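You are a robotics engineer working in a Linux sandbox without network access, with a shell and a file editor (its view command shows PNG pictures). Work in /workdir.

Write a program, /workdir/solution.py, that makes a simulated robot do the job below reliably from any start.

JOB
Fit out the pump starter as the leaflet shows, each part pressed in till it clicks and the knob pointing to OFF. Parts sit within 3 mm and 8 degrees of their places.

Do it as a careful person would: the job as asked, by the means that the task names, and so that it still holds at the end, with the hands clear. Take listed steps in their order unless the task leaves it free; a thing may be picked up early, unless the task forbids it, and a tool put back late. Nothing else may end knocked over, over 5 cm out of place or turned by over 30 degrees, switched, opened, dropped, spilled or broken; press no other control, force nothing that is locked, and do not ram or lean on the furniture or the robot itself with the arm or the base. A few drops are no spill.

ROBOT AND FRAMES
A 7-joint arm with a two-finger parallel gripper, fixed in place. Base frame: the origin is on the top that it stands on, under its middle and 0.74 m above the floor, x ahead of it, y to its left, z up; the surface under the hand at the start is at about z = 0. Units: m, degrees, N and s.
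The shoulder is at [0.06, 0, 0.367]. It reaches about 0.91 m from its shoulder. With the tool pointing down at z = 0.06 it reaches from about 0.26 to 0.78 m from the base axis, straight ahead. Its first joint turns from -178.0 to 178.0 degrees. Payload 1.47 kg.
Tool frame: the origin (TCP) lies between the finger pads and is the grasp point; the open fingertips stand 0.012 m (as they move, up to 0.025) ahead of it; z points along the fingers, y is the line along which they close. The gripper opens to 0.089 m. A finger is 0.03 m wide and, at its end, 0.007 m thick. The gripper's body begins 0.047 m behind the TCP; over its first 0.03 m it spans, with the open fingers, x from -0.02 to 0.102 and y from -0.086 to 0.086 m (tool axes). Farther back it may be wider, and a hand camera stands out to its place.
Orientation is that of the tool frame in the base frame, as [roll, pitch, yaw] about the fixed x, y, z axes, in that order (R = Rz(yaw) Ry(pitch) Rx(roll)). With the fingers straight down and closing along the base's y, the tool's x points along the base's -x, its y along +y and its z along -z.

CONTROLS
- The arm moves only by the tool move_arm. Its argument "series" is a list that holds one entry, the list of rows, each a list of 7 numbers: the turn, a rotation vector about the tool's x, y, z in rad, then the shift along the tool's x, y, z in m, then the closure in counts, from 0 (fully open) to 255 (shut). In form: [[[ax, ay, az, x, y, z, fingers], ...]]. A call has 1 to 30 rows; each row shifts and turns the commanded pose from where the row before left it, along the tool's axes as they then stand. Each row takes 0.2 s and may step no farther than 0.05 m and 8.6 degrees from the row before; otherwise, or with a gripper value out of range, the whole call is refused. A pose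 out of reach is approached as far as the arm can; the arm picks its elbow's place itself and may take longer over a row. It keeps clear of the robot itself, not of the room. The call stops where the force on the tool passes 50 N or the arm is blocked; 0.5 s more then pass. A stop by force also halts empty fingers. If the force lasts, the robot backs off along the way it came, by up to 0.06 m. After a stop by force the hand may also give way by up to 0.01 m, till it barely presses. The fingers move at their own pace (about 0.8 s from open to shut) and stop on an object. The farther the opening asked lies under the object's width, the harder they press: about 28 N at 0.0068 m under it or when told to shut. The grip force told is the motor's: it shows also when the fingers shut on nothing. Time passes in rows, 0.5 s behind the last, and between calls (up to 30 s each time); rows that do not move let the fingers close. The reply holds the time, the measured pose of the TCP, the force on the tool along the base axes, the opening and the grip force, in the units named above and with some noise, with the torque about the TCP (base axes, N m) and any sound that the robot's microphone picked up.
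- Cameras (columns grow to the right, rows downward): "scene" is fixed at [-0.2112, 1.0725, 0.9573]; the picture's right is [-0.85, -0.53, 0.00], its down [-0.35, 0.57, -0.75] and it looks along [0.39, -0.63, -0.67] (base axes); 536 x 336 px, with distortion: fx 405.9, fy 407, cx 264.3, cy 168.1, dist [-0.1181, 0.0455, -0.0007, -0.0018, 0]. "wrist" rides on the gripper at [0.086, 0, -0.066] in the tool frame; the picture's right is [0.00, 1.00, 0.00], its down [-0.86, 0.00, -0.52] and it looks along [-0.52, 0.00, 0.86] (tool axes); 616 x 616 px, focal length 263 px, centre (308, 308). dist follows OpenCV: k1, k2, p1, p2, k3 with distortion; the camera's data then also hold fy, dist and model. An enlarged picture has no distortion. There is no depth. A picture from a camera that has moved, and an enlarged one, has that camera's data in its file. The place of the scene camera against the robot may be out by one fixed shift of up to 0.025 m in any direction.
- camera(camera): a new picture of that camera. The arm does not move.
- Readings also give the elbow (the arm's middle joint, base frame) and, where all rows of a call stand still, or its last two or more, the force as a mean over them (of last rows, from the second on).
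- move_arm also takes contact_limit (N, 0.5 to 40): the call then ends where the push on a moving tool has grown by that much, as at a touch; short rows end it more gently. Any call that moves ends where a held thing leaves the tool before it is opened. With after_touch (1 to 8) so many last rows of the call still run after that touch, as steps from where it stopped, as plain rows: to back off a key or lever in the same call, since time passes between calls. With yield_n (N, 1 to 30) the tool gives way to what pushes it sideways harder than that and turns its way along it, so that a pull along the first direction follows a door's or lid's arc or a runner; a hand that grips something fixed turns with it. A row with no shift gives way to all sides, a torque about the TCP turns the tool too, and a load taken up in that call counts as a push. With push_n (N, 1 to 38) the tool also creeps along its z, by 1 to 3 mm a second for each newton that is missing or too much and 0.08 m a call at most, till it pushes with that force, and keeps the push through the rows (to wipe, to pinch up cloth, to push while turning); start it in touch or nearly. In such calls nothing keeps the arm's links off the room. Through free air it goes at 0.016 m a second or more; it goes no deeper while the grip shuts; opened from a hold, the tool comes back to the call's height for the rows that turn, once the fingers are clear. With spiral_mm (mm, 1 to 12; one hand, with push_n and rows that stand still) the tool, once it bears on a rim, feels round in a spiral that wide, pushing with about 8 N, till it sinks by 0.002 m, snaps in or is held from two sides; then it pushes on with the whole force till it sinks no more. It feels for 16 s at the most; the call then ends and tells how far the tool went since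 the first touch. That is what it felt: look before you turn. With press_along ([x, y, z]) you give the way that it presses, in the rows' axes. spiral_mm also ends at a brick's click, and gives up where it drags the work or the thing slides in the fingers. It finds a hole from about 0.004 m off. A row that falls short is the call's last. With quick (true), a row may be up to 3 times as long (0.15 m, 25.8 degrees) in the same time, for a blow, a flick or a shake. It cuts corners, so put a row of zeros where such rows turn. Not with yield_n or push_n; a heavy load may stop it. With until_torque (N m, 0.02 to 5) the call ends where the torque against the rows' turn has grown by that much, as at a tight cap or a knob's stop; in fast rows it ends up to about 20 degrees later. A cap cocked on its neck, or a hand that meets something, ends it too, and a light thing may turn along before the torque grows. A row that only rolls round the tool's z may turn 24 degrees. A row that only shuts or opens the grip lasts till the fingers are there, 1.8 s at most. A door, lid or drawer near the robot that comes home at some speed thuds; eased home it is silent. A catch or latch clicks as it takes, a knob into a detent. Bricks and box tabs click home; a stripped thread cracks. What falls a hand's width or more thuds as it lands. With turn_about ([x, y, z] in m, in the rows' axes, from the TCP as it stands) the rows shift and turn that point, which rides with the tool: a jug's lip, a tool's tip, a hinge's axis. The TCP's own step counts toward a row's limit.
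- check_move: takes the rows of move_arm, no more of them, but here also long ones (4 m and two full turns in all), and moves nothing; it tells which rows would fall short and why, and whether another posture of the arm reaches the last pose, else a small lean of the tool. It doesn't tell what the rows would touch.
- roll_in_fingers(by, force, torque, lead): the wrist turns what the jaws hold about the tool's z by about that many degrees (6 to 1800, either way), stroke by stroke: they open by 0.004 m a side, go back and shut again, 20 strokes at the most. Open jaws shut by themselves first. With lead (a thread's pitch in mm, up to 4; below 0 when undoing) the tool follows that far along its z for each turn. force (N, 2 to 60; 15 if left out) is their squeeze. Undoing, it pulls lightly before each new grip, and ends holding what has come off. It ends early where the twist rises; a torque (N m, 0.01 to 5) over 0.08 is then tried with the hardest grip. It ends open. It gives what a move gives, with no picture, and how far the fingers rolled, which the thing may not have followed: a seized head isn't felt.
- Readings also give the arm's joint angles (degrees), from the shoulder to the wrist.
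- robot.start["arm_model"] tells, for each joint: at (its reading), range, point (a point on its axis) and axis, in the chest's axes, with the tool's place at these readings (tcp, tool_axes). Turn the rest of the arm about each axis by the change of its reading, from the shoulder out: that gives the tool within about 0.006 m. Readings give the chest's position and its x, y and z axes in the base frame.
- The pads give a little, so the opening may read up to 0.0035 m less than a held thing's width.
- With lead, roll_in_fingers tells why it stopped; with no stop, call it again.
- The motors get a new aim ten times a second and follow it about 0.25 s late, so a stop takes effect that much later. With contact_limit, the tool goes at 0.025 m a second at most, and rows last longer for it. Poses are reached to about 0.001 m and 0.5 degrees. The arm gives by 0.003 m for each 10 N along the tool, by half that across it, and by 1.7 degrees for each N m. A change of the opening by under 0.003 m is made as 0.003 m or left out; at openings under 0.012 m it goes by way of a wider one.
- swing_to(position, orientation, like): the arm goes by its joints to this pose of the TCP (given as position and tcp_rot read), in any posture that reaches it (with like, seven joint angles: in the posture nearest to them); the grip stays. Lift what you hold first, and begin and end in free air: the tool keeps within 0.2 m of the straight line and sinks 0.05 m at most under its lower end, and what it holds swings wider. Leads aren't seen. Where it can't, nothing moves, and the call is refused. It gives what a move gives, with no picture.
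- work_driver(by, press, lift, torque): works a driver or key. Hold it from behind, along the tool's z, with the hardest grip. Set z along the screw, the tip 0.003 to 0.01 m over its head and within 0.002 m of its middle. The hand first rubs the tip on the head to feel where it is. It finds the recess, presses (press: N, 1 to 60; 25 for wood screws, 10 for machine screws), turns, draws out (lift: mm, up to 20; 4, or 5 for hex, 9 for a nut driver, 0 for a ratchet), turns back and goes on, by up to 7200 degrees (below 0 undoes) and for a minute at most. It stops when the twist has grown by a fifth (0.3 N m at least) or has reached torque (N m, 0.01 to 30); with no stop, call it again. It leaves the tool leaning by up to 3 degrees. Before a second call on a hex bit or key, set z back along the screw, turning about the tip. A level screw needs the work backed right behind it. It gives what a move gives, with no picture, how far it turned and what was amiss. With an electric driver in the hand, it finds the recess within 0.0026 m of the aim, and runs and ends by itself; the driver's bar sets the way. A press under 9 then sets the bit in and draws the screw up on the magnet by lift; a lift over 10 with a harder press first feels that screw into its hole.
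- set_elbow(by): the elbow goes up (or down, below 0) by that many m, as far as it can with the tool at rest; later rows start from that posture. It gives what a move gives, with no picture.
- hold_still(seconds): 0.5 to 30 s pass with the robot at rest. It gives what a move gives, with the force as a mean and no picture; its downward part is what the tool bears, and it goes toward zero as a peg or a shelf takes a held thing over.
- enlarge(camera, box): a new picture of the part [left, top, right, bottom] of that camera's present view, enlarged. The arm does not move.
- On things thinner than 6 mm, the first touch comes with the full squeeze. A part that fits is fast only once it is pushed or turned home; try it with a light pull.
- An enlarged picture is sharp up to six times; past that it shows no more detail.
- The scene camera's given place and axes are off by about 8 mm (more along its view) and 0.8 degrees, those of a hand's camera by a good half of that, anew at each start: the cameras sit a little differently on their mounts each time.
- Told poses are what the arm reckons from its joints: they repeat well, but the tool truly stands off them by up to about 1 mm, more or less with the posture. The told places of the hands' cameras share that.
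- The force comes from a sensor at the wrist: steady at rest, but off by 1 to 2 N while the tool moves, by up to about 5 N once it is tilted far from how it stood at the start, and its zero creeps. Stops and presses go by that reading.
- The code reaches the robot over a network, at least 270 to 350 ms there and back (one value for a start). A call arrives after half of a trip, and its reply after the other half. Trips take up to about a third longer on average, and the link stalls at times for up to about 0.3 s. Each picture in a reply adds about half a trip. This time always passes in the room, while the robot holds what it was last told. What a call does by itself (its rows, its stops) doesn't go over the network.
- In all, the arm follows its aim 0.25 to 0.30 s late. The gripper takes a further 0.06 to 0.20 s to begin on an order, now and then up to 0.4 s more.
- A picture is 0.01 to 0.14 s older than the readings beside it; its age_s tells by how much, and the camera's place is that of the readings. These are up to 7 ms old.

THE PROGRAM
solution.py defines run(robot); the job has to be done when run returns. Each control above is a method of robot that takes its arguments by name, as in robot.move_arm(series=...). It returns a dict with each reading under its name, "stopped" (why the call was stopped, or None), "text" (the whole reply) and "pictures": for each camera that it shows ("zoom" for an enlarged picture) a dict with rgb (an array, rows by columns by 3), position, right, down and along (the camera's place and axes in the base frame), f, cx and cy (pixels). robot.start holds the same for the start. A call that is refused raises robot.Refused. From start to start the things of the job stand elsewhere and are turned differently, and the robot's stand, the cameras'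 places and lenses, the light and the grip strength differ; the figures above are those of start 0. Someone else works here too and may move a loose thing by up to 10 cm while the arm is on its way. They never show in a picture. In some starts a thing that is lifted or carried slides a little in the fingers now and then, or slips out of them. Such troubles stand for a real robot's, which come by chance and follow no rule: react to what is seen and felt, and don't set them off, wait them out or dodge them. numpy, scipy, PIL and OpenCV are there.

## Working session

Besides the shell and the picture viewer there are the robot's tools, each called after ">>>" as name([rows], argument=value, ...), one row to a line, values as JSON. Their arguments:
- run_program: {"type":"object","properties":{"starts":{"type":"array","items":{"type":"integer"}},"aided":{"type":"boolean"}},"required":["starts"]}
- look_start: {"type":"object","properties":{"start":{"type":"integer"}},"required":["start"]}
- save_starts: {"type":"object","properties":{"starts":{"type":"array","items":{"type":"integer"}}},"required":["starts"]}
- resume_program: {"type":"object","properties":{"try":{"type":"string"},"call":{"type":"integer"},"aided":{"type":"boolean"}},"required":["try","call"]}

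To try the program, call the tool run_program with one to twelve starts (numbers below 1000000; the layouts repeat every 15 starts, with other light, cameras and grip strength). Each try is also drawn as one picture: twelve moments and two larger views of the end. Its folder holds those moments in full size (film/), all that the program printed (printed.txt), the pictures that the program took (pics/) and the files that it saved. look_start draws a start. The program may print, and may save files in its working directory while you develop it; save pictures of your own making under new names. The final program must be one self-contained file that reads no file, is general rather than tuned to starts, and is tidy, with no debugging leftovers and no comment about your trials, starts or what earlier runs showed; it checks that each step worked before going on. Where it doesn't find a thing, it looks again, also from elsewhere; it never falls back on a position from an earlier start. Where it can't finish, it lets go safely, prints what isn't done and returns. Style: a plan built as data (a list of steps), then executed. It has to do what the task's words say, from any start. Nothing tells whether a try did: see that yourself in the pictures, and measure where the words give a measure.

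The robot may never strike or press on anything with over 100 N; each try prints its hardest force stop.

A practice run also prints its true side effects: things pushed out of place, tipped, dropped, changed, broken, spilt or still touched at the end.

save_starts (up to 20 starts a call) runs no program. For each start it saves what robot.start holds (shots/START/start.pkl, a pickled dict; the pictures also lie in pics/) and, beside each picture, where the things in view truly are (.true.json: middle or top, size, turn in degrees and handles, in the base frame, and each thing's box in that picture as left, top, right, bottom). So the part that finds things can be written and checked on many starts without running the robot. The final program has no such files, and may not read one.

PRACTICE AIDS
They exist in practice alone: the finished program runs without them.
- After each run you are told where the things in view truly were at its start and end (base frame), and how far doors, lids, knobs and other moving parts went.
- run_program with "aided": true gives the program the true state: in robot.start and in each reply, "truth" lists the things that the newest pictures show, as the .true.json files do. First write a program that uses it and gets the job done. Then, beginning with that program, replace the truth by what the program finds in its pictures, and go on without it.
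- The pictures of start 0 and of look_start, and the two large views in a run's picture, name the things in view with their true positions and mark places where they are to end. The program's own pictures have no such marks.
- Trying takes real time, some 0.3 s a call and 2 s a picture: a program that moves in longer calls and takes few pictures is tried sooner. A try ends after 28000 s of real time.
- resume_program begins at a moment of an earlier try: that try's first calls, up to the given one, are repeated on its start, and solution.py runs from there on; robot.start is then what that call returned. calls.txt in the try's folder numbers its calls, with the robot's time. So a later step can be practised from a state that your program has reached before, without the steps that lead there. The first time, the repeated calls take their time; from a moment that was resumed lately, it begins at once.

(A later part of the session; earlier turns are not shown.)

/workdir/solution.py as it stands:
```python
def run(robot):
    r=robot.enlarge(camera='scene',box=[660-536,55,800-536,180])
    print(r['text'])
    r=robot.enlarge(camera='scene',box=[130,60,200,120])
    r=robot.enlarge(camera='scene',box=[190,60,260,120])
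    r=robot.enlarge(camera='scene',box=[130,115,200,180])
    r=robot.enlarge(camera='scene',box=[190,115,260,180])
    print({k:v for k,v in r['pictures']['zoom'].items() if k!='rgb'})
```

>>> run_program(starts=[1])

```text
start 1: the program ran to its end; ended at 3 s after 5 calls; force stops 0; side effects: none; picture: runs/002_start1/film.png
truly, at the start (base frame, m): black start capacitor middle [0.644, -0.294, 0.018], turned -42.0 degrees; silver run capacitor middle [0.56, -0.233, 0.014], turned 1.0 degrees; orange plug-in relay middle [0.617, -0.033, 0.011], turned -76.0 degrees; green overload trip middle [0.707, -0.462, 0.013], turned -69.0 degrees; cartridge fuse middle [0.599, -0.14, 0.007], turned 47.0 degrees; cartridge fuse middle [0.763, -0.236, 0.007], turned 88.0 degrees; red link plug middle [0.463, -0.151, 0.007], turned -24.0 degrees; yellow link plug middle [0.643, -0.216, 0.007], turned -38.0 degrees; blue link plug middle [0.582, -0.39, 0.007], turned 131.0 degrees; clear starter cover middle [0.126, -0.333, 0.04], turned 160.0 degrees; black pointer knob middle [0.309, -0.166, 0.008], turned 66.0 degrees
truly, at the end (base frame, m): black start capacitor middle [0.644, -0.294, 0.018], turned -42.0 degrees; silver run capacitor middle [0.56, -0.233, 0.014], turned 1.0 degrees; orange plug-in relay middle [0.617, -0.033, 0.011], turned -76.0 degrees; green overload trip middle [0.707, -0.462, 0.013], turned -69.0 degrees; cartridge fuse middle [0.599, -0.14, 0.007], turned 47.0 degrees; cartridge fuse middle [0.763, -0.236, 0.007], turned 88.0 degrees; red link plug middle [0.463, -0.151, 0.007], turned -24.0 degrees; yellow link plug middle [0.643, -0.216, 0.007], turned -38.0 degrees; blue link plug middle [0.582, -0.39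, 0.007], turned 131.0 degrees; clear starter cover middle [0.126, -0.333, 0.04], turned 160.0 degrees; black pointer knob middle [0.309, -0.166, 0.008], turned 66.0 degrees
2.61 times; it has an f, cx and cy of its own
{'position': array([1.2882, 0.4705, 0.892 ]), 'right': array([-0.6265,  0.7795,  0.    ]), 'down': array([ 0.4509,  0.3624, -0.8157]), 'along': array([-0.6358, -0.511 , -0.5785]), 'f': 2069.3, 'cx': 469.0, 'cy': 271.2, 'age_s': 0.077}
```

```bash
cd /workdir; ls -R runs; cat runs/002_start1/printed.txt runs/002_start1/calls.txt; python3 -c "
from PIL import Image
import glob
for f in sorted(glob.glob('runs/002_start1/pics/*.png')): print(f,Image.open(f).size)"
```

```text
runs:
002_start1

runs/002_start1:
calls.txt
film
film.png
pics
printed.txt
solution.py

runs/002_start1/film:
00_0s.png
01_0s.png
02_0s.png
03_0s.png
04_0s.png
05_0s.png
06_3s.png
07_3s.png
08_3s.png
09_3s.png
10_3s.png
11_3s.png

runs/002_start1/pics:
000_scene.json
000_scene.png
000_wrist.json
000_wrist.png
001_zoom.json
001_zoom.png
002_zoom.json
002_zoom.png
003_zoom.json
003_zoom.png
004_zoom.json
004_zoom.png
005_zoom.json
005_zoom.png
2.61 times; it has an f, cx and cy of its own
{'position': array([1.2882, 0.4705, 0.892 ]), 'right': array([-0.6265,  0.7795,  0.    ]), 'down': array([ 0.4509,  0.3624, -0.8157]), 'along': array([-0.6358, -0.511 , -0.5785]), 'f': 2069.3, 'cx': 469.0, 'cy': 271.2, 'age_s': 0.077}
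1 0.2 s enlarge
2 0.8 s enlarge
3 1.3 s enlarge
4 1.8 s enlarge
5 2.4 s enlarge
runs/002_start1/pics/000_scene.png (536, 336)
runs/002_start1/pics/000_wrist.png (616, 616)
runs/002_start1/pics/001_zoom.png (536, 332)
runs/002_start1/pics/002_zoom.png (536, 332)
runs/002_start1/pics/003_zoom.png (536, 332)
runs/002_start1/pics/004_zoom.png (536, 332)
runs/002_start1/pics/005_zoom.png (536, 332)
```

View /workdir/runs/002_start1/film.png

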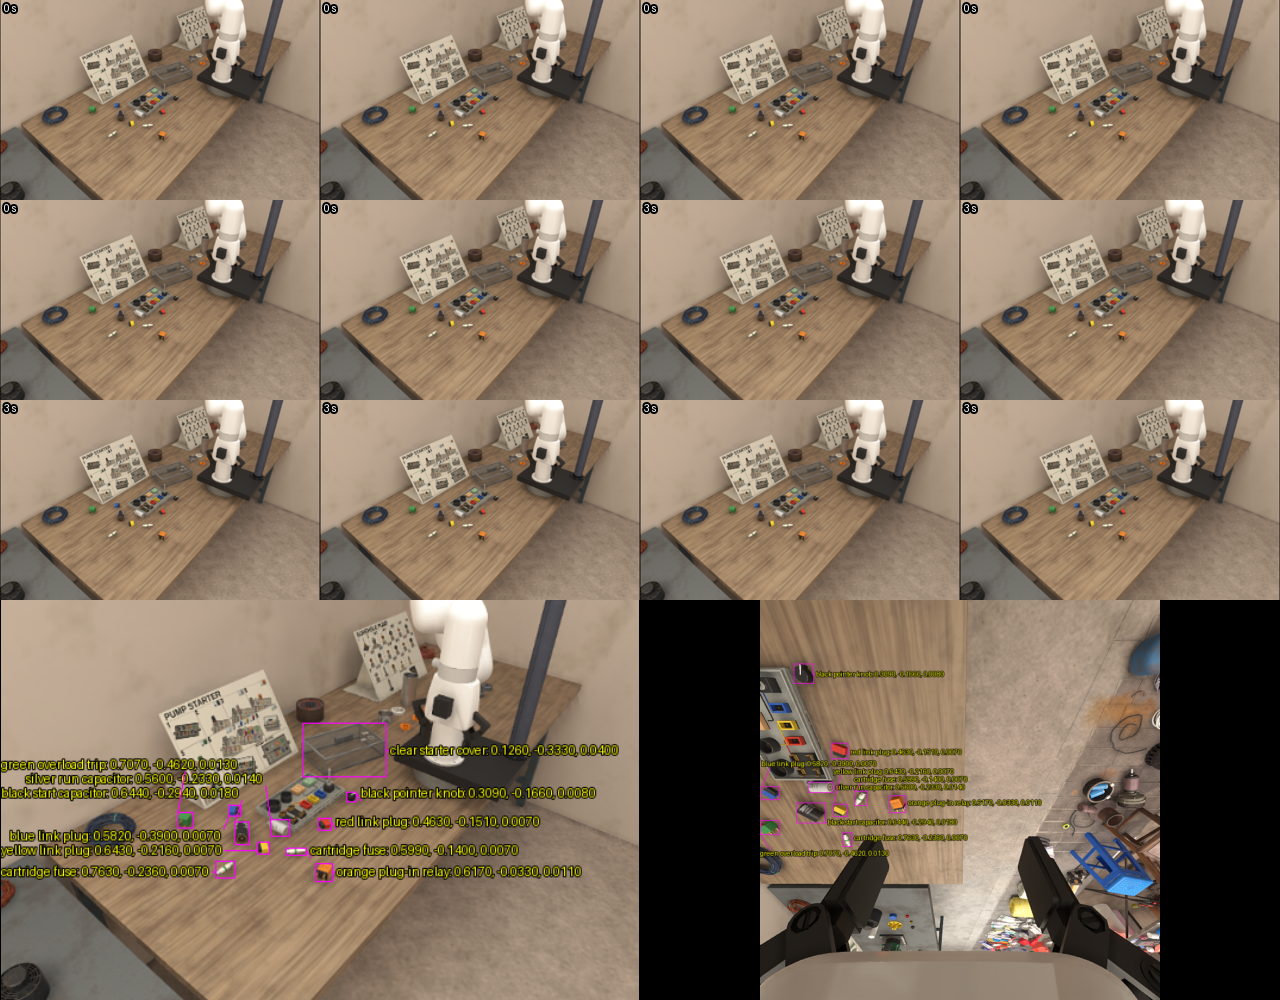

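```bash
mkdir -p /workdir/dev; cd /workdir/dev; cat > lib0.py <<'E'
import numpy as np, cv2, pickle, time, os
from scipy.spatial.transform import Rotation as Rot
def Rof(r): return Rot.from_euler('xyz',r['tcp_rot'],degrees=True).as_matrix()
def Rz(a): return Rot.from_euler('z',a,degrees=True).as_matrix()
def Ry(a): return Rot.from_euler('y',a,degrees=True).as_matrix()
def Rx(a): return Rot.from_euler('x',a,degrees=True).as_matrix()
DOWN=np.diag([-1.,1,-1])
CAMP=np.array([0.086,0,-0.066]); CAMA=np.array([-0.5175,0,0.8556])
class A:
    def __init__(s,robot):
        s.robot=robot; s.r=robot.start; s.g=0
    @property
    def p(s): return np.array(s.r['position'])
    @property
    def R(s): return Rof(s.r)
    def rows(s,p,R,step=0.045,ang=8):
        p0,R0=s.p,s.R
        rv=Rot.from_matrix(R0.T@R).as_rotvec()
        n=max(1,int(np.ceil(np.linalg.norm(p-p0)/step)),int(np.ceil(np.degrees(np.linalg.norm(rv))/ang)))
        out=[];Rc=R0
        for i in range(n):
            out.append([*map(float,rv/n),*map(float,Rc.T@(p-p0)/n),s.g]); Rc=Rc@Rot.from_rotvec(rv/n).as_matrix()
        return out
    def go(s,p,R=None,step=0.045,**k):
        p=np.array(p,float); R=s.R if R is None else R
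        rows=s.rows(p,R,step)
        for i in range(0,len(rows),30):
            s.r=s.robot.move_arm(series=[rows[i:i+30]],**k)
            if s.r['stopped']: break
        print('go',p.round(4),'err',((s.p-p)*1000).round(1),np.degrees(Rot.from_matrix(R.T@s.R).magnitude()).round(2),s.r['stopped'],s.r['force'],s.r['joint angles'],list(s.r.get('pictures',{})))
        return s.r
    def look(s,target,dist,yaw,tilt):
        # camera looks at target; tilt from vertical, heading yaw
        R=Rz(yaw)@Ry(-(tilt-31.17))@DOWN
        c=np.array(target)-dist*R@CAMA
        return s.go(c-R@CAMP,R)
E
cat > e1.py <<'E'
def run(robot):
    a=A(robot)
    r=a.look([0.58,0.214,0.14],0.36,0,60)
    print(r['text']); print(r.keys())
    robot.camera(camera='wrist')
    for (x,y) in [(158,208),(258,208),(358,208),(158,288),(258,288),(358,288),(158,128),(258,128),(358,128)]:
        robot.enlarge(camera='wrist',box=[x-10,y-10,x+110,y+110])
    robot.enlarge(camera='wrist',box=[128,128,488,488])
    for d,yaw,t in [(0.25,0,0),(0.25,0,30),(0.25,60,35),(0.25,-60,35)]:
        a.look([0.32,0.14,0.02],d,yaw,t)
        robot.camera(camera='wrist')
        robot.enlarge(camera='wrist',box=[158,158,458,458])
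E
cat lib0.py e1.py > ../solution.py
```

```text
(no output)
```

>>> run_program(starts=[10], aided=true)

```text
start 10: the program ran to its end; ended at 23 s after 24 calls; force stops 0; side effects: none; picture: runs/003_start10/film.png
truly, at the start (base frame, m): black start capacitor middle [0.198, 0.468, 0.018], turned 65.0 degrees; silver run capacitor middle [0.444, 0.097, 0.014], turned 68.0 degrees; orange plug-in relay middle [0.354, 0.393, 0.011], turned -84.0 degrees; green overload trip middle [0.324, 0.635, 0.013], turned -1.0 degrees; cartridge fuse middle [0.228, 0.06, 0.007], turned -163.0 degrees; cartridge fuse middle [0.221, 0.583, 0.007], turned 101.0 degrees; red link plug middle [0.186, 0.183, 0.007], turned 27.0 degrees; yellow link plug middle [0.393, 0.491, 0.007], turned -163.0 degrees; blue link plug middle [0.428, 0.283, 0.007], turned -98.0 degrees; clear starter cover middle [0.239, -0.14, 0.04], turned -106.0 degrees; black pointer knob middle [0.442, -0.061, 0.008], turned -108.0 degrees; pump starter leaflet middle [0.596, 0.214, 0.133], turned -90.0 degrees
truly, at the end (base frame, m): black start capacitor middle [0.198, 0.468, 0.018], turned 65.0 degrees; silver run capacitor middle [0.444, 0.097, 0.014], turned 68.0 degrees; orange plug-in relay middle [0.354, 0.393, 0.011], turned -84.0 degrees; green overload trip middle [0.324, 0.635, 0.013], turned -1.0 degrees; cartridge fuse middle [0.228, 0.06, 0.007], turned -163.0 degrees; cartridge fuse middle [0.221, 0.583, 0.007], turned 101.0 degrees; red link plug middle [0.186, 0.183, 0.007], turned 27.0 degrees; yellow link plug middle [0.393, 0.491, 0.007], turned -163.0 degrees; blue link plug middle [0.428, 0.283, 0.007], turned -98.0 degrees; clear starter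 cover middle [0.239, -0.14, 0.04], turned -106.0 degrees; black pointer knob middle [0.442, -0.061, 0.008], turned -108.0 degrees; pump starter leaflet middle [0.596, 0.214, 0.133], turned -90.0 degrees
go [0.3754 0.214  0.3037] err [-0.7 -0.1 -0.2] 0.18 None [0.2, 0.2, -0.4] [29.3, -30.4, 11.5, 157.3, -23.5, 32.2, -121.7] []
time: 1.5
position: [0.3747, 0.2139, 0.3035]
tcp_rot: [179.8, 28.8, 179.9]
force: [0.2, 0.2, -0.4]
ft_torque: [0.01, 0.02, 0.02]
gripper_width: 0.0888
finger_force: 0.0
joint angles: [29.3, -30.4, 11.5, 157.3, -23.5, 32.2, -121.7]
elbow: [-0.0361, -0.0422, 0.6461]
joints allow a turn about the tool's z of: [200.0, -70.0]
chest position: [0.0001, 0.0001, 0.3669]
chest axes: [[1.0, 0.0, 0.0], [0.0, 1.0, 0.0], [0.0, 0.0, 1.0]]
dict_keys(['stopped', 'text', 'time', 'position', 'tcp_rot', 'force', 'ft_torque', 'gripper_width', 'finger_force', 'joint angles', 'elbow', "joints allow a turn about the tool's z of", 'chest position', 'chest axes', 'truth', 'pictures'])
go [0.3594 0.14   0.169 ] err [ 0.7 -0.4 -0.6] 0.16 None [-0.2, 0.0, 0.0] [32.5, 12.8, -14.1, 129.8, 13.2, 68.5, -170.4] []
go [0.2797 0.14   0.1688] err [-0.4  0.1  0.3] 0.35 None [-0.3, 0.4, 0.2] [35.9, -23.5, -4.2, 169.3, -2.4, 35.1, -145.9] []
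go [0.2934 0.094  0.1647] err [-0.3  0.   0.4] 0.23 None [-0.1, 0.3, 0.2] [76.6, -59.1, -71.4, 168.7, -65.8, 59.4, -175.5] []
go [0.2934 0.186  0.1647] err [ 0.9 -0.2 -0.3] 0.49 None [0.1, 0.1, 0.2] [92.7, -22.2, -57.2, 160.0, -37.2, 39.5, -51.8] []
```

```bash
cd /workdir; cat runs/003_start10/calls.txt; ls runs/003_start10/pics; cat > dev/mont.py <<'E'
import sys
from PIL import Image, ImageDraw
out,cols,*fs=sys.argv[1:]
cols=int(cols)
ims=[Image.open(f).convert('RGB') for f in fs]
w=max(i.size[0] for i in ims);h=max(i.size[1] for i in ims)
W=Image.new('RGB',(w*cols,h*((len(ims)+cols-1)//cols)))
for k,i in enumerate(ims):
    ImageDraw.Draw(i).text((2,2),fs[k].split('/')[-1],fill=(255,255,0))
    W.paste(i,(k%cols*w,k//cols*h))
W.save(out)
E
cd runs/003_start10/pics; python3 /workdir/dev/mont.py /tmp/a.png 2 001_*.png 011_*png
```

```text
1 1.5 s move_arm
2 1.9 s camera
3 2.4 s enlarge
4 3.0 s enlarge
5 3.5 s enlarge
6 4.1 s enlarge
7 4.6 s enlarge
8 5.2 s enlarge
9 5.7 s enlarge
10 6.3 s enlarge
11 6.8 s enlarge
12 7.4 s enlarge
13 10.1 s move_arm
14 10.5 s camera
15 11.1 s enlarge
16 13.1 s move_arm
17 13.5 s camera
18 14.1 s enlarge
19 16.7 s move_arm
20 17.1 s camera
21 17.6 s enlarge
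22 21.9 s move_arm
23 22.3 s camera
24 22.9 s enlarge
000_scene.json
000_scene.png
000_wrist.json
000_wrist.png
002_wrist.json
002_wrist.png
003_zoom.json
003_zoom.png
004_zoom.json
004_zoom.png
005_zoom.json
005_zoom.png
006_zoom.json
006_zoom.png
007_zoom.json
007_zoom.png
008_zoom.json
008_zoom.png
010_zoom.json
010_zoom.png
011_zoom.json
011_zoom.png
012_zoom.json
012_zoom.png
013_zoom.json
013_zoom.png
015_wrist.json
015_wrist.png
017_zoom.json
017_zoom.png
019_wrist.json
019_wrist.png
020_zoom.json
020_zoom.png
023_wrist.json
023_wrist.png
024_zoom.json
024_zoom.png
027_wrist.json
027_wrist.png
028_zoom.json
028_zoom.pngTraceback (most recent call last):
  File "/workdir/dev/mont.py", line 5, in <module>
    ims=[Image.open(f).convert('RGB') for f in fs]
         ~~~~~~~~~~^^^
    fp = builtins.open(filename, "rb")
FileNotFoundError: [Errno 2] No such file or directory: '001_*.png'
```

View /tmp/a.png

```text
The path /tmp/a.png does not exist. Please provide a valid path.
```

```bash
cd /workdir/runs/003_start10/pics; python3 /workdir/dev/mont.py /tmp/a.png 2 002_*.png 013_*png
```

```text
(no output)
```

View /tmp/a.png

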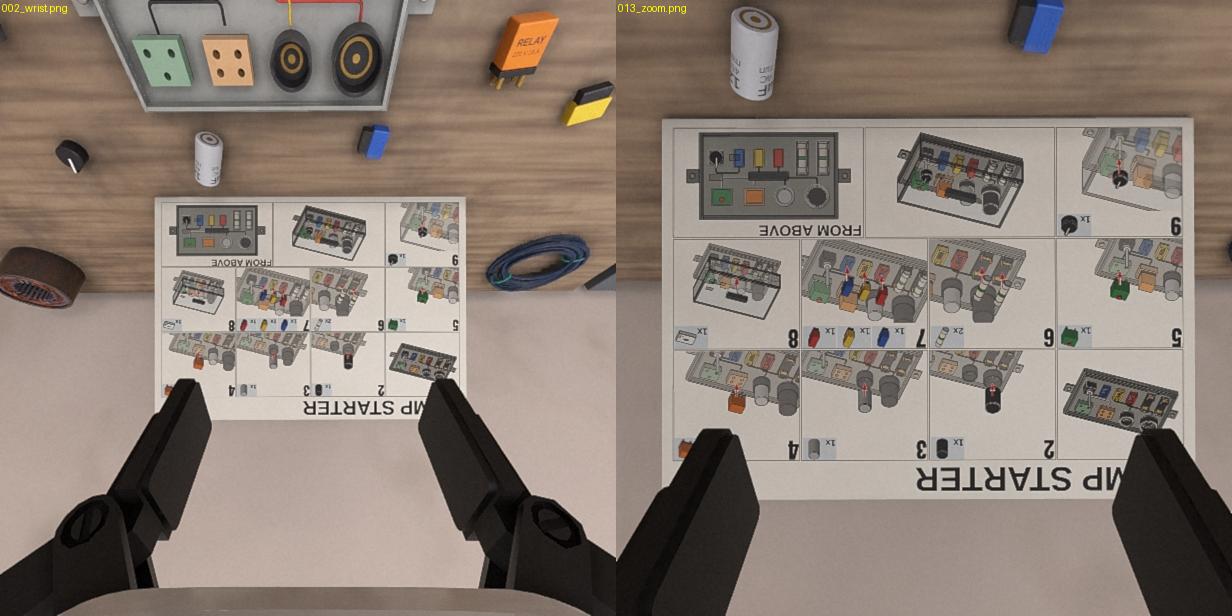

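```bash
cd /workdir/runs/003_start10/pics; python3 /workdir/dev/mont.py /tmp/a.png 3 003_*.png 004_*png 005_*png 006_*png 007_*png 008_*png; python3 -c "
from PIL import Image
Image.open('/tmp/a.png').rotate(180).save('/tmp/a.png')"; python3 /workdir/dev/mont.py /tmp/b.png 2 017_*.png 020_*png 024_*png 028_*png
```

```text
(no output)
```

View /tmp/a.png

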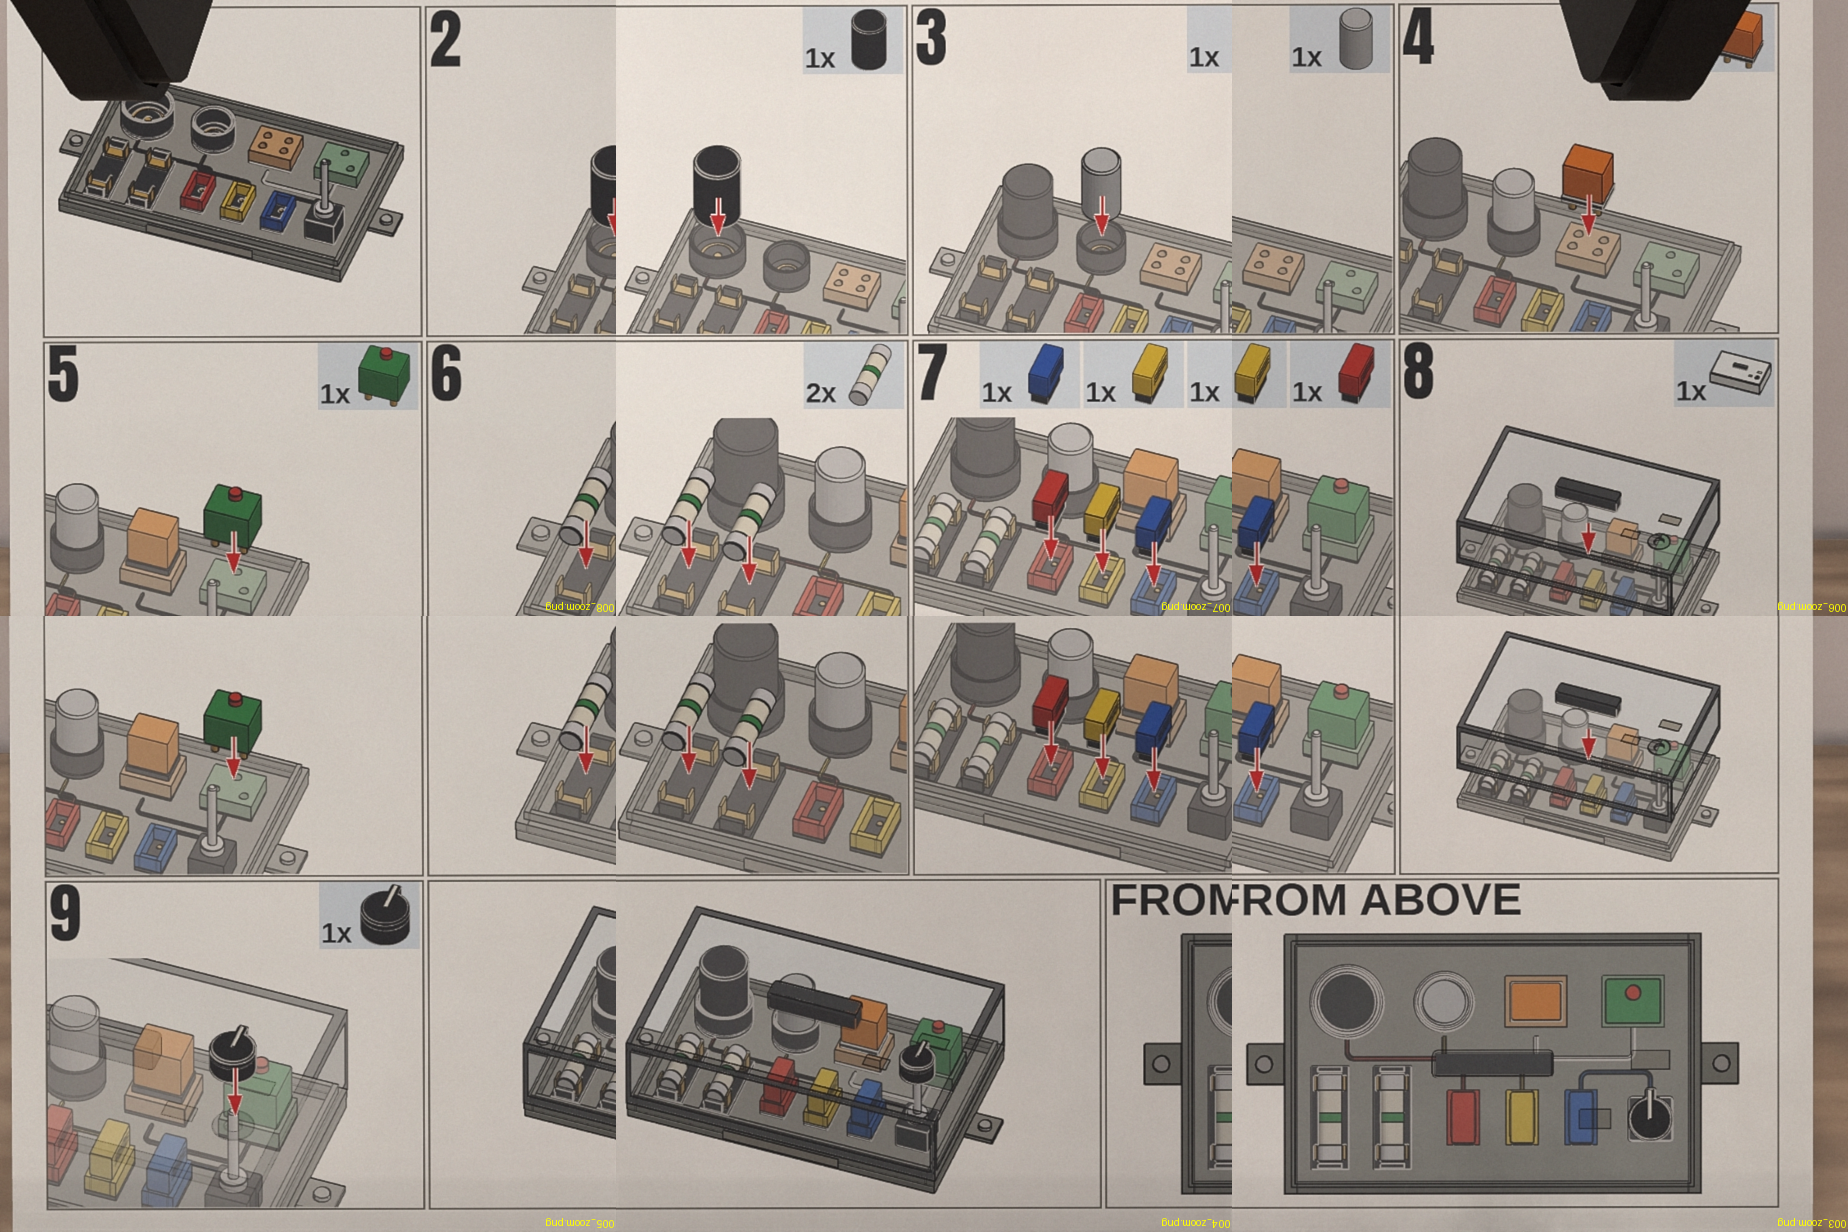

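View /tmp/b.png

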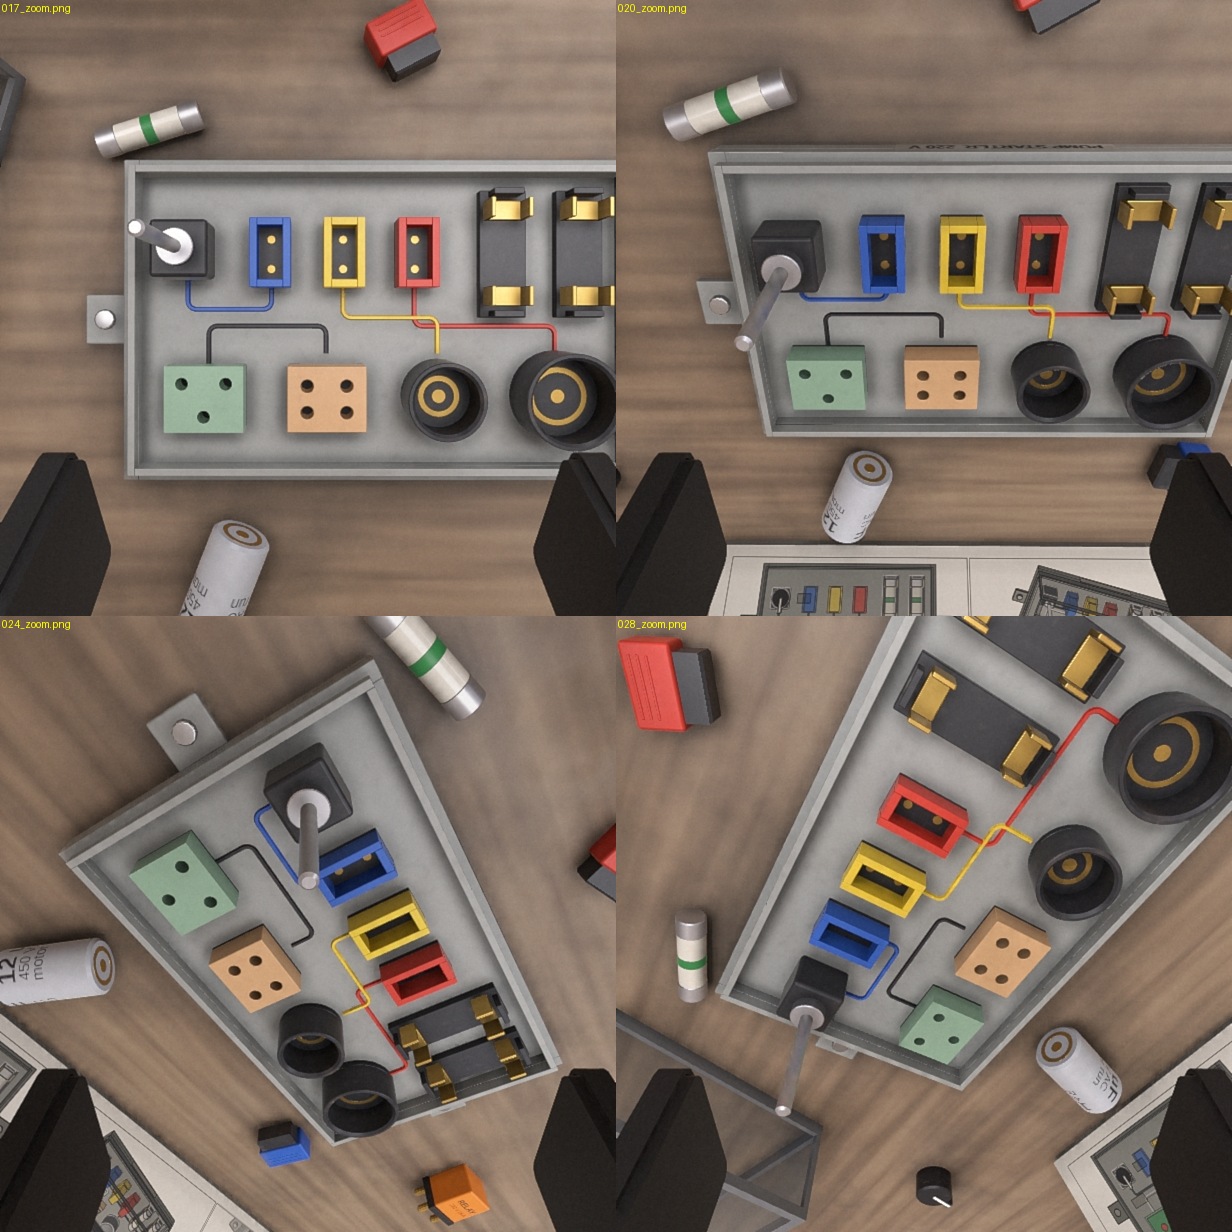

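```bash
cd /workdir/dev; cat > e2.py <<'E'
def run(robot):
    a=A(robot)
    print(robot.start['truth'][:2])
    def shot(t,d,yaw,tilt,half):
        a.look(t,d,yaw,tilt)
        robot.enlarge(camera='wrist',box=[308-half,308-half,308+half,308+half])
    def up():
        p=a.p;p[2]=0.25;a.go(p)
    for yaw,tilt in[(60,0),(60,40),(130,45),(0,45)]:
        shot([0.198,0.468,0.018],0.2,yaw,tilt,55)
    for yaw,tilt in[(90,0),(90,45),(30,45)]:
        shot([0.324,0.635,0.013],0.2,yaw,tilt,52)
    for yaw,tilt in[(0,0),(0,50),(60,45),(110,45)]:
        shot([0.354,0.393,0.011],0.2,yaw,tilt,52)
    for yaw,tilt in[(20,0),(20,50),(100,45)]:
        shot([0.393,0.491,0.007],0.18,yaw,tilt,52)
    up()
    for yaw,tilt in[(0,0),(0,45),(-60,45)]:
        shot([0.442,-0.061,0.008],0.19,yaw,tilt,52)
    up()
    for yaw,tilt in[(-16,0),(-16,25),(-80,30)]:
        shot([0.239,-0.14,0.06],0.27,yaw,tilt,170)
    shot([0.239,-0.21,0.07],0.2,-16,0,90)
E
cat lib0.py e2.py > ../solution.py
```

```text
(no output)
```

>>> run_program(starts=[10], aided=true)

```text
start 10: the program ran to its end; ended at 70 s after 44 calls; force stops 0; side effects: none; picture: runs/004_start10/film.png
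truly, at the start (base frame, m): black start capacitor middle [0.198, 0.468, 0.018], turned 65.0 degrees; silver run capacitor middle [0.444, 0.097, 0.014], turned 68.0 degrees; orange plug-in relay middle [0.354, 0.393, 0.011], turned -84.0 degrees; green overload trip middle [0.324, 0.635, 0.013], turned -1.0 degrees; cartridge fuse middle [0.228, 0.06, 0.007], turned -163.0 degrees; cartridge fuse middle [0.221, 0.583, 0.007], turned 101.0 degrees; red link plug middle [0.186, 0.183, 0.007], turned 27.0 degrees; yellow link plug middle [0.393, 0.491, 0.007], turned -163.0 degrees; blue link plug middle [0.428, 0.283, 0.007], turned -98.0 degrees; clear starter cover middle [0.239, -0.14, 0.04], turned -106.0 degrees; black pointer knob middle [0.442, -0.061, 0.008], turned -108.0 degrees; pump starter leaflet middle [0.596, 0.214, 0.133], turned -90.0 degrees
truly, at the end (base frame, m): black start capacitor middle [0.198, 0.468, 0.018], turned 65.0 degrees; silver run capacitor middle [0.444, 0.097, 0.014], turned 68.0 degrees; orange plug-in relay middle [0.354, 0.393, 0.011], turned -84.0 degrees; green overload trip middle [0.324, 0.635, 0.013], turned -1.0 degrees; cartridge fuse middle [0.228, 0.06, 0.007], turned -163.0 degrees; cartridge fuse middle [0.221, 0.583, 0.007], turned 101.0 degrees; red link plug middle [0.186, 0.183, 0.007], turned 27.0 degrees; yellow link plug middle [0.393, 0.491, 0.007], turned -163.0 degrees; blue link plug middle [0.428, 0.283, 0.007], turned -98.0 degrees; clear starter cover middle [0.239, -0.14, 0.04], turned -106.0 degrees; black pointer knob middle [0.442, -0.061, 0.008], turned -108.0 degrees; orange stage impeller middle [0.32, -0.44, 0.009], turned -41.0 degrees; strainer ring middle [0.41, -0.44, 0.015], turned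 -90.0 degrees; orange stage impeller middle [0.32, -0.535, 0.009], turned -68.0 degrees; orange stage impeller middle [0.225, -0.535, 0.009], turned -76.0 degrees; white bearing spider middle [0.41, -0.535, 0.006], turned -90.0 degrees
-1.  -0.9 -0.1] 0.13 None [0.0, 0.4, 0.1] [14.7, 68.7, 79.8, 121.9, -86.7, 80.2, -45.1] []
go [0.324  0.6744 0.112 ] err [-55.4 -69.3   0.3] 31.9 None [0.0, 0.6, 0.1] [62.1, 86.6, 71.8, 22.1, -72.4, 105.6, -156.9] []
go [0.324  0.5929 0.1109] err [-0.9  0.9  1.1] 0.41 None [0.4, 0.3, -0.1] [13.7, 81.0, 76.6, 90.1, -84.2, 63.4, -167.3] []
go [0.2875 0.6139 0.1109] err [ 1.  -0.3 -0.6] 0.14 None [-0.1, 0.2, 0.2] [26.3, 75.2, 71.4, 86.1, -87.7, 70.5, -97.9] []
go [0.3934 0.393  0.11  ] err [-1.5 -0.3  0.7] 0.33 None [-0.3, -0.3, 0.5] [-9.4, 84.3, 79.2, 88.5, -53.2, 86.8, -105.6] []
go [0.3035 0.393  0.1048] err [ 1.  -0.2 -1.2] 0.48 None [-0.3, 0.2, 0.3] [-7.3, 61.1, 75.5, 130.3, -93.3, 70.9, -57.2] []
go [0.3329 0.3565 0.1089] err [0.4 0.4 0.8] 0.1 None [0.0, -0.1, -0.1] [-28.8, 64.8, 76.8, 136.5, -92.4, 53.5, -131.3] []
go [0.3684 0.3534 0.1089] err [-12.7   1.2  -0.1] 17.7 None [-0.5, 0.0, 0.2] [-32.1, 72.1, 77.4, 131.5, -85.4, 55.2, -175.4] []
go [0.4301 0.5045 0.086 ] err [ -4.9 -12.5   0.3] 5.32 None [0.3, -0.3, -0.3] [37.4, 88.3, 62.5, 23.6, -46.3, 103.8, -145.6] []
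go [0.3599 0.479  0.088 ] err [0.4 0.2 0.6] 0.2 None [0.0, 0.3, -0.1] [8.4, 56.5, 58.7, 112.0, -88.0, 52.1, -83.3] []
go [0.3979 0.4634 0.0907] err [-5.3  0.7 -0.3] 8.14 None [-0.1, 0.1, 0.0] [-11.1, 80.6, 75.7, 108.4, -86.9, 59.5, -175.8] []
go [0.3926 0.4641 0.25  ] err [-8.000e-01  1.000e-01 -1.098e+02] 0.64 None [-0.3, -0.1, -0.2] [-13.6, 85.8, 86.5, 109.8, -89.3, 71.1, -175.1] []
go [ 0.4814 -0.061   0.097 ] err [ 1.3 -0.2  1.2] 0.3 None [0.1, -0.2, 0.0] [-62.0, 76.4, 75.5, 100.1, -61.3, 99.9, -146.4] []
go [ 0.4069 -0.061   0.0988] err [-0.1  0.4 -0.3] 0.41 None [0.1, 0.0, 0.2] [-110.4, 74.9, 79.9, 155.1, -103.7, 62.4, -131.7] []
go [ 0.4245 -0.0306  0.0988] err [0.7 0.7 1.1] 0.18 None [-0.2, 0.2, 0.1] [-89.4, 76.1, 84.3, 148.4, -99.6, 81.9, -59.6] []
go [ 0.4252 -0.0299  0.25  ] err [-0.3 -0.2 -0.6] 0.29 None [0.0, 0.1, 0.5] [-93.6, 72.7, 111.8, 144.4, -75.0, 93.5, -66.6] []
go [ 0.2769 -0.1509  0.229 ] err [ 0.3 -0.3  0. ] 0.44 None [0.1, -0.1, 0.1] [-110.8, 87.6, 105.3, 132.5, -54.7, 122.3, -132.6] []
go [ 0.2047 -0.1302  0.2298] err [ 0.6 -0.3  0.9] 0.52 None [-0.1, 0.0, 0.3] [-169.6, 69.5, 131.5, 167.5, -44.5, 84.2, -163.3] []
go [ 0.2303 -0.0904  0.2261] err [-0.7  0.  -0.5] 0.24 None [0.1, 0.1, 0.2] [-166.9, 73.9, 133.9, 172.6, -43.4, 79.1, -92.4] []
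go [ 0.2769 -0.2209  0.169 ] err [ 0.3 -0.5 -0.5] 0.35 None [-0.3, 0.0, 0.4] [-115.5, 60.0, 86.7, 129.9, -54.8, 97.6, -156.4] []
```

```bash
cd /workdir/runs/004_start10; head -c 1500 printed.txt; cd pics; set -- *zoom.png; python3 /workdir/dev/mont.py /tmp/a.png 3 ${@:1:9};  python3 /workdir/dev/mont.py /tmp/b.png 3 ${@:10:9}; python3 /workdir/dev/mont.py /tmp/c.png 3 ${@:19:9}
```

```text
[{'name': 'black start capacitor', 'centre': [0.198, 0.468, 0.018], 'size': [0.036, 0.036, 0.056], 'yaw': 65.0, 'tilt': 90, 'foot_top_z': [0.0, 0.036]}, {'name': 'silver run capacitor', 'centre': [0.444, 0.097, 0.014], 'size': [0.028, 0.028, 0.05], 'yaw': 68.0, 'tilt': 90, 'foot_top_z': [0.0, 0.028]}]
go [0.2177 0.5022 0.117 ] err [-0.8 -0.9 -1. ] 0.51 None [-0.3, 0.1, -0.3] [56.9, 54.4, 20.3, 73.3, -9.4, 85.7, -163.2] []
go [0.1813 0.439  0.1192] err [0.2 1.  0.7] 0.59 None [0.0, 0.5, 0.0] [57.3, 17.2, 15.3, 138.9, -23.3, 16.6, -146.3] []
go [0.2251 0.4357 0.1159] err [-9.8  1.5  1.1] 17.76 None [-0.2, 0.0, 0.3] [-12.4, 77.6, 81.1, 130.5, -86.5, 62.2, -175.4] []
go [0.1559 0.468  0.1159] err [-1.  -0.9 -0.1] 0.13 None [0.0, 0.4, 0.1] [14.7, 68.7, 79.8, 121.9, -86.7, 80.2, -45.1] []
go [0.324  0.6744 0.112 ] err [-55.4 -69.3   0.3] 31.9 None [0.0, 0.6, 0.1] [62.1, 86.6, 71.8, 22.1, -72.4, 105.6, -156.9] []
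go [0.324  0.5929 0.1109] err [-0.9  0.9  1.1] 0.41 None [0.4, 0.3, -0.1] [13.7, 81.0, 76.6, 90.1, -84.2, 63.4, -167.3] []
go [0.2875 0.6139 0.1109] err [ 1.  -0.3 -0.6] 0.14 None [-0.1, 0.2, 0.2] [26.3, 75.2, 71.4, 86.1, -87.7, 70.5, -97.9] []
go [0.3934 0.393  0.11  ] err [-1.5 -0.3  0.7] 0.33 None [-0.3, -0.3, 0.5] [-9.4, 84.3, 79.2, 88.5, -53.2, 86.8, -105.6] []
go [0.3035 0.393  0.1048] err [ 1.  -0.2 -1.2] 0.48 None [-0.3, 0.2, 0.3] [-7.3, 61.1, 75.5, 130.3, -93.3, 70.9, -57.2] []
go [0.3329 0.3565 0.1089] err [0.4 0.4 0.8] 0.1 None [0.0, -0.1, -0.1] [-28.8, 64.8, 76.
```

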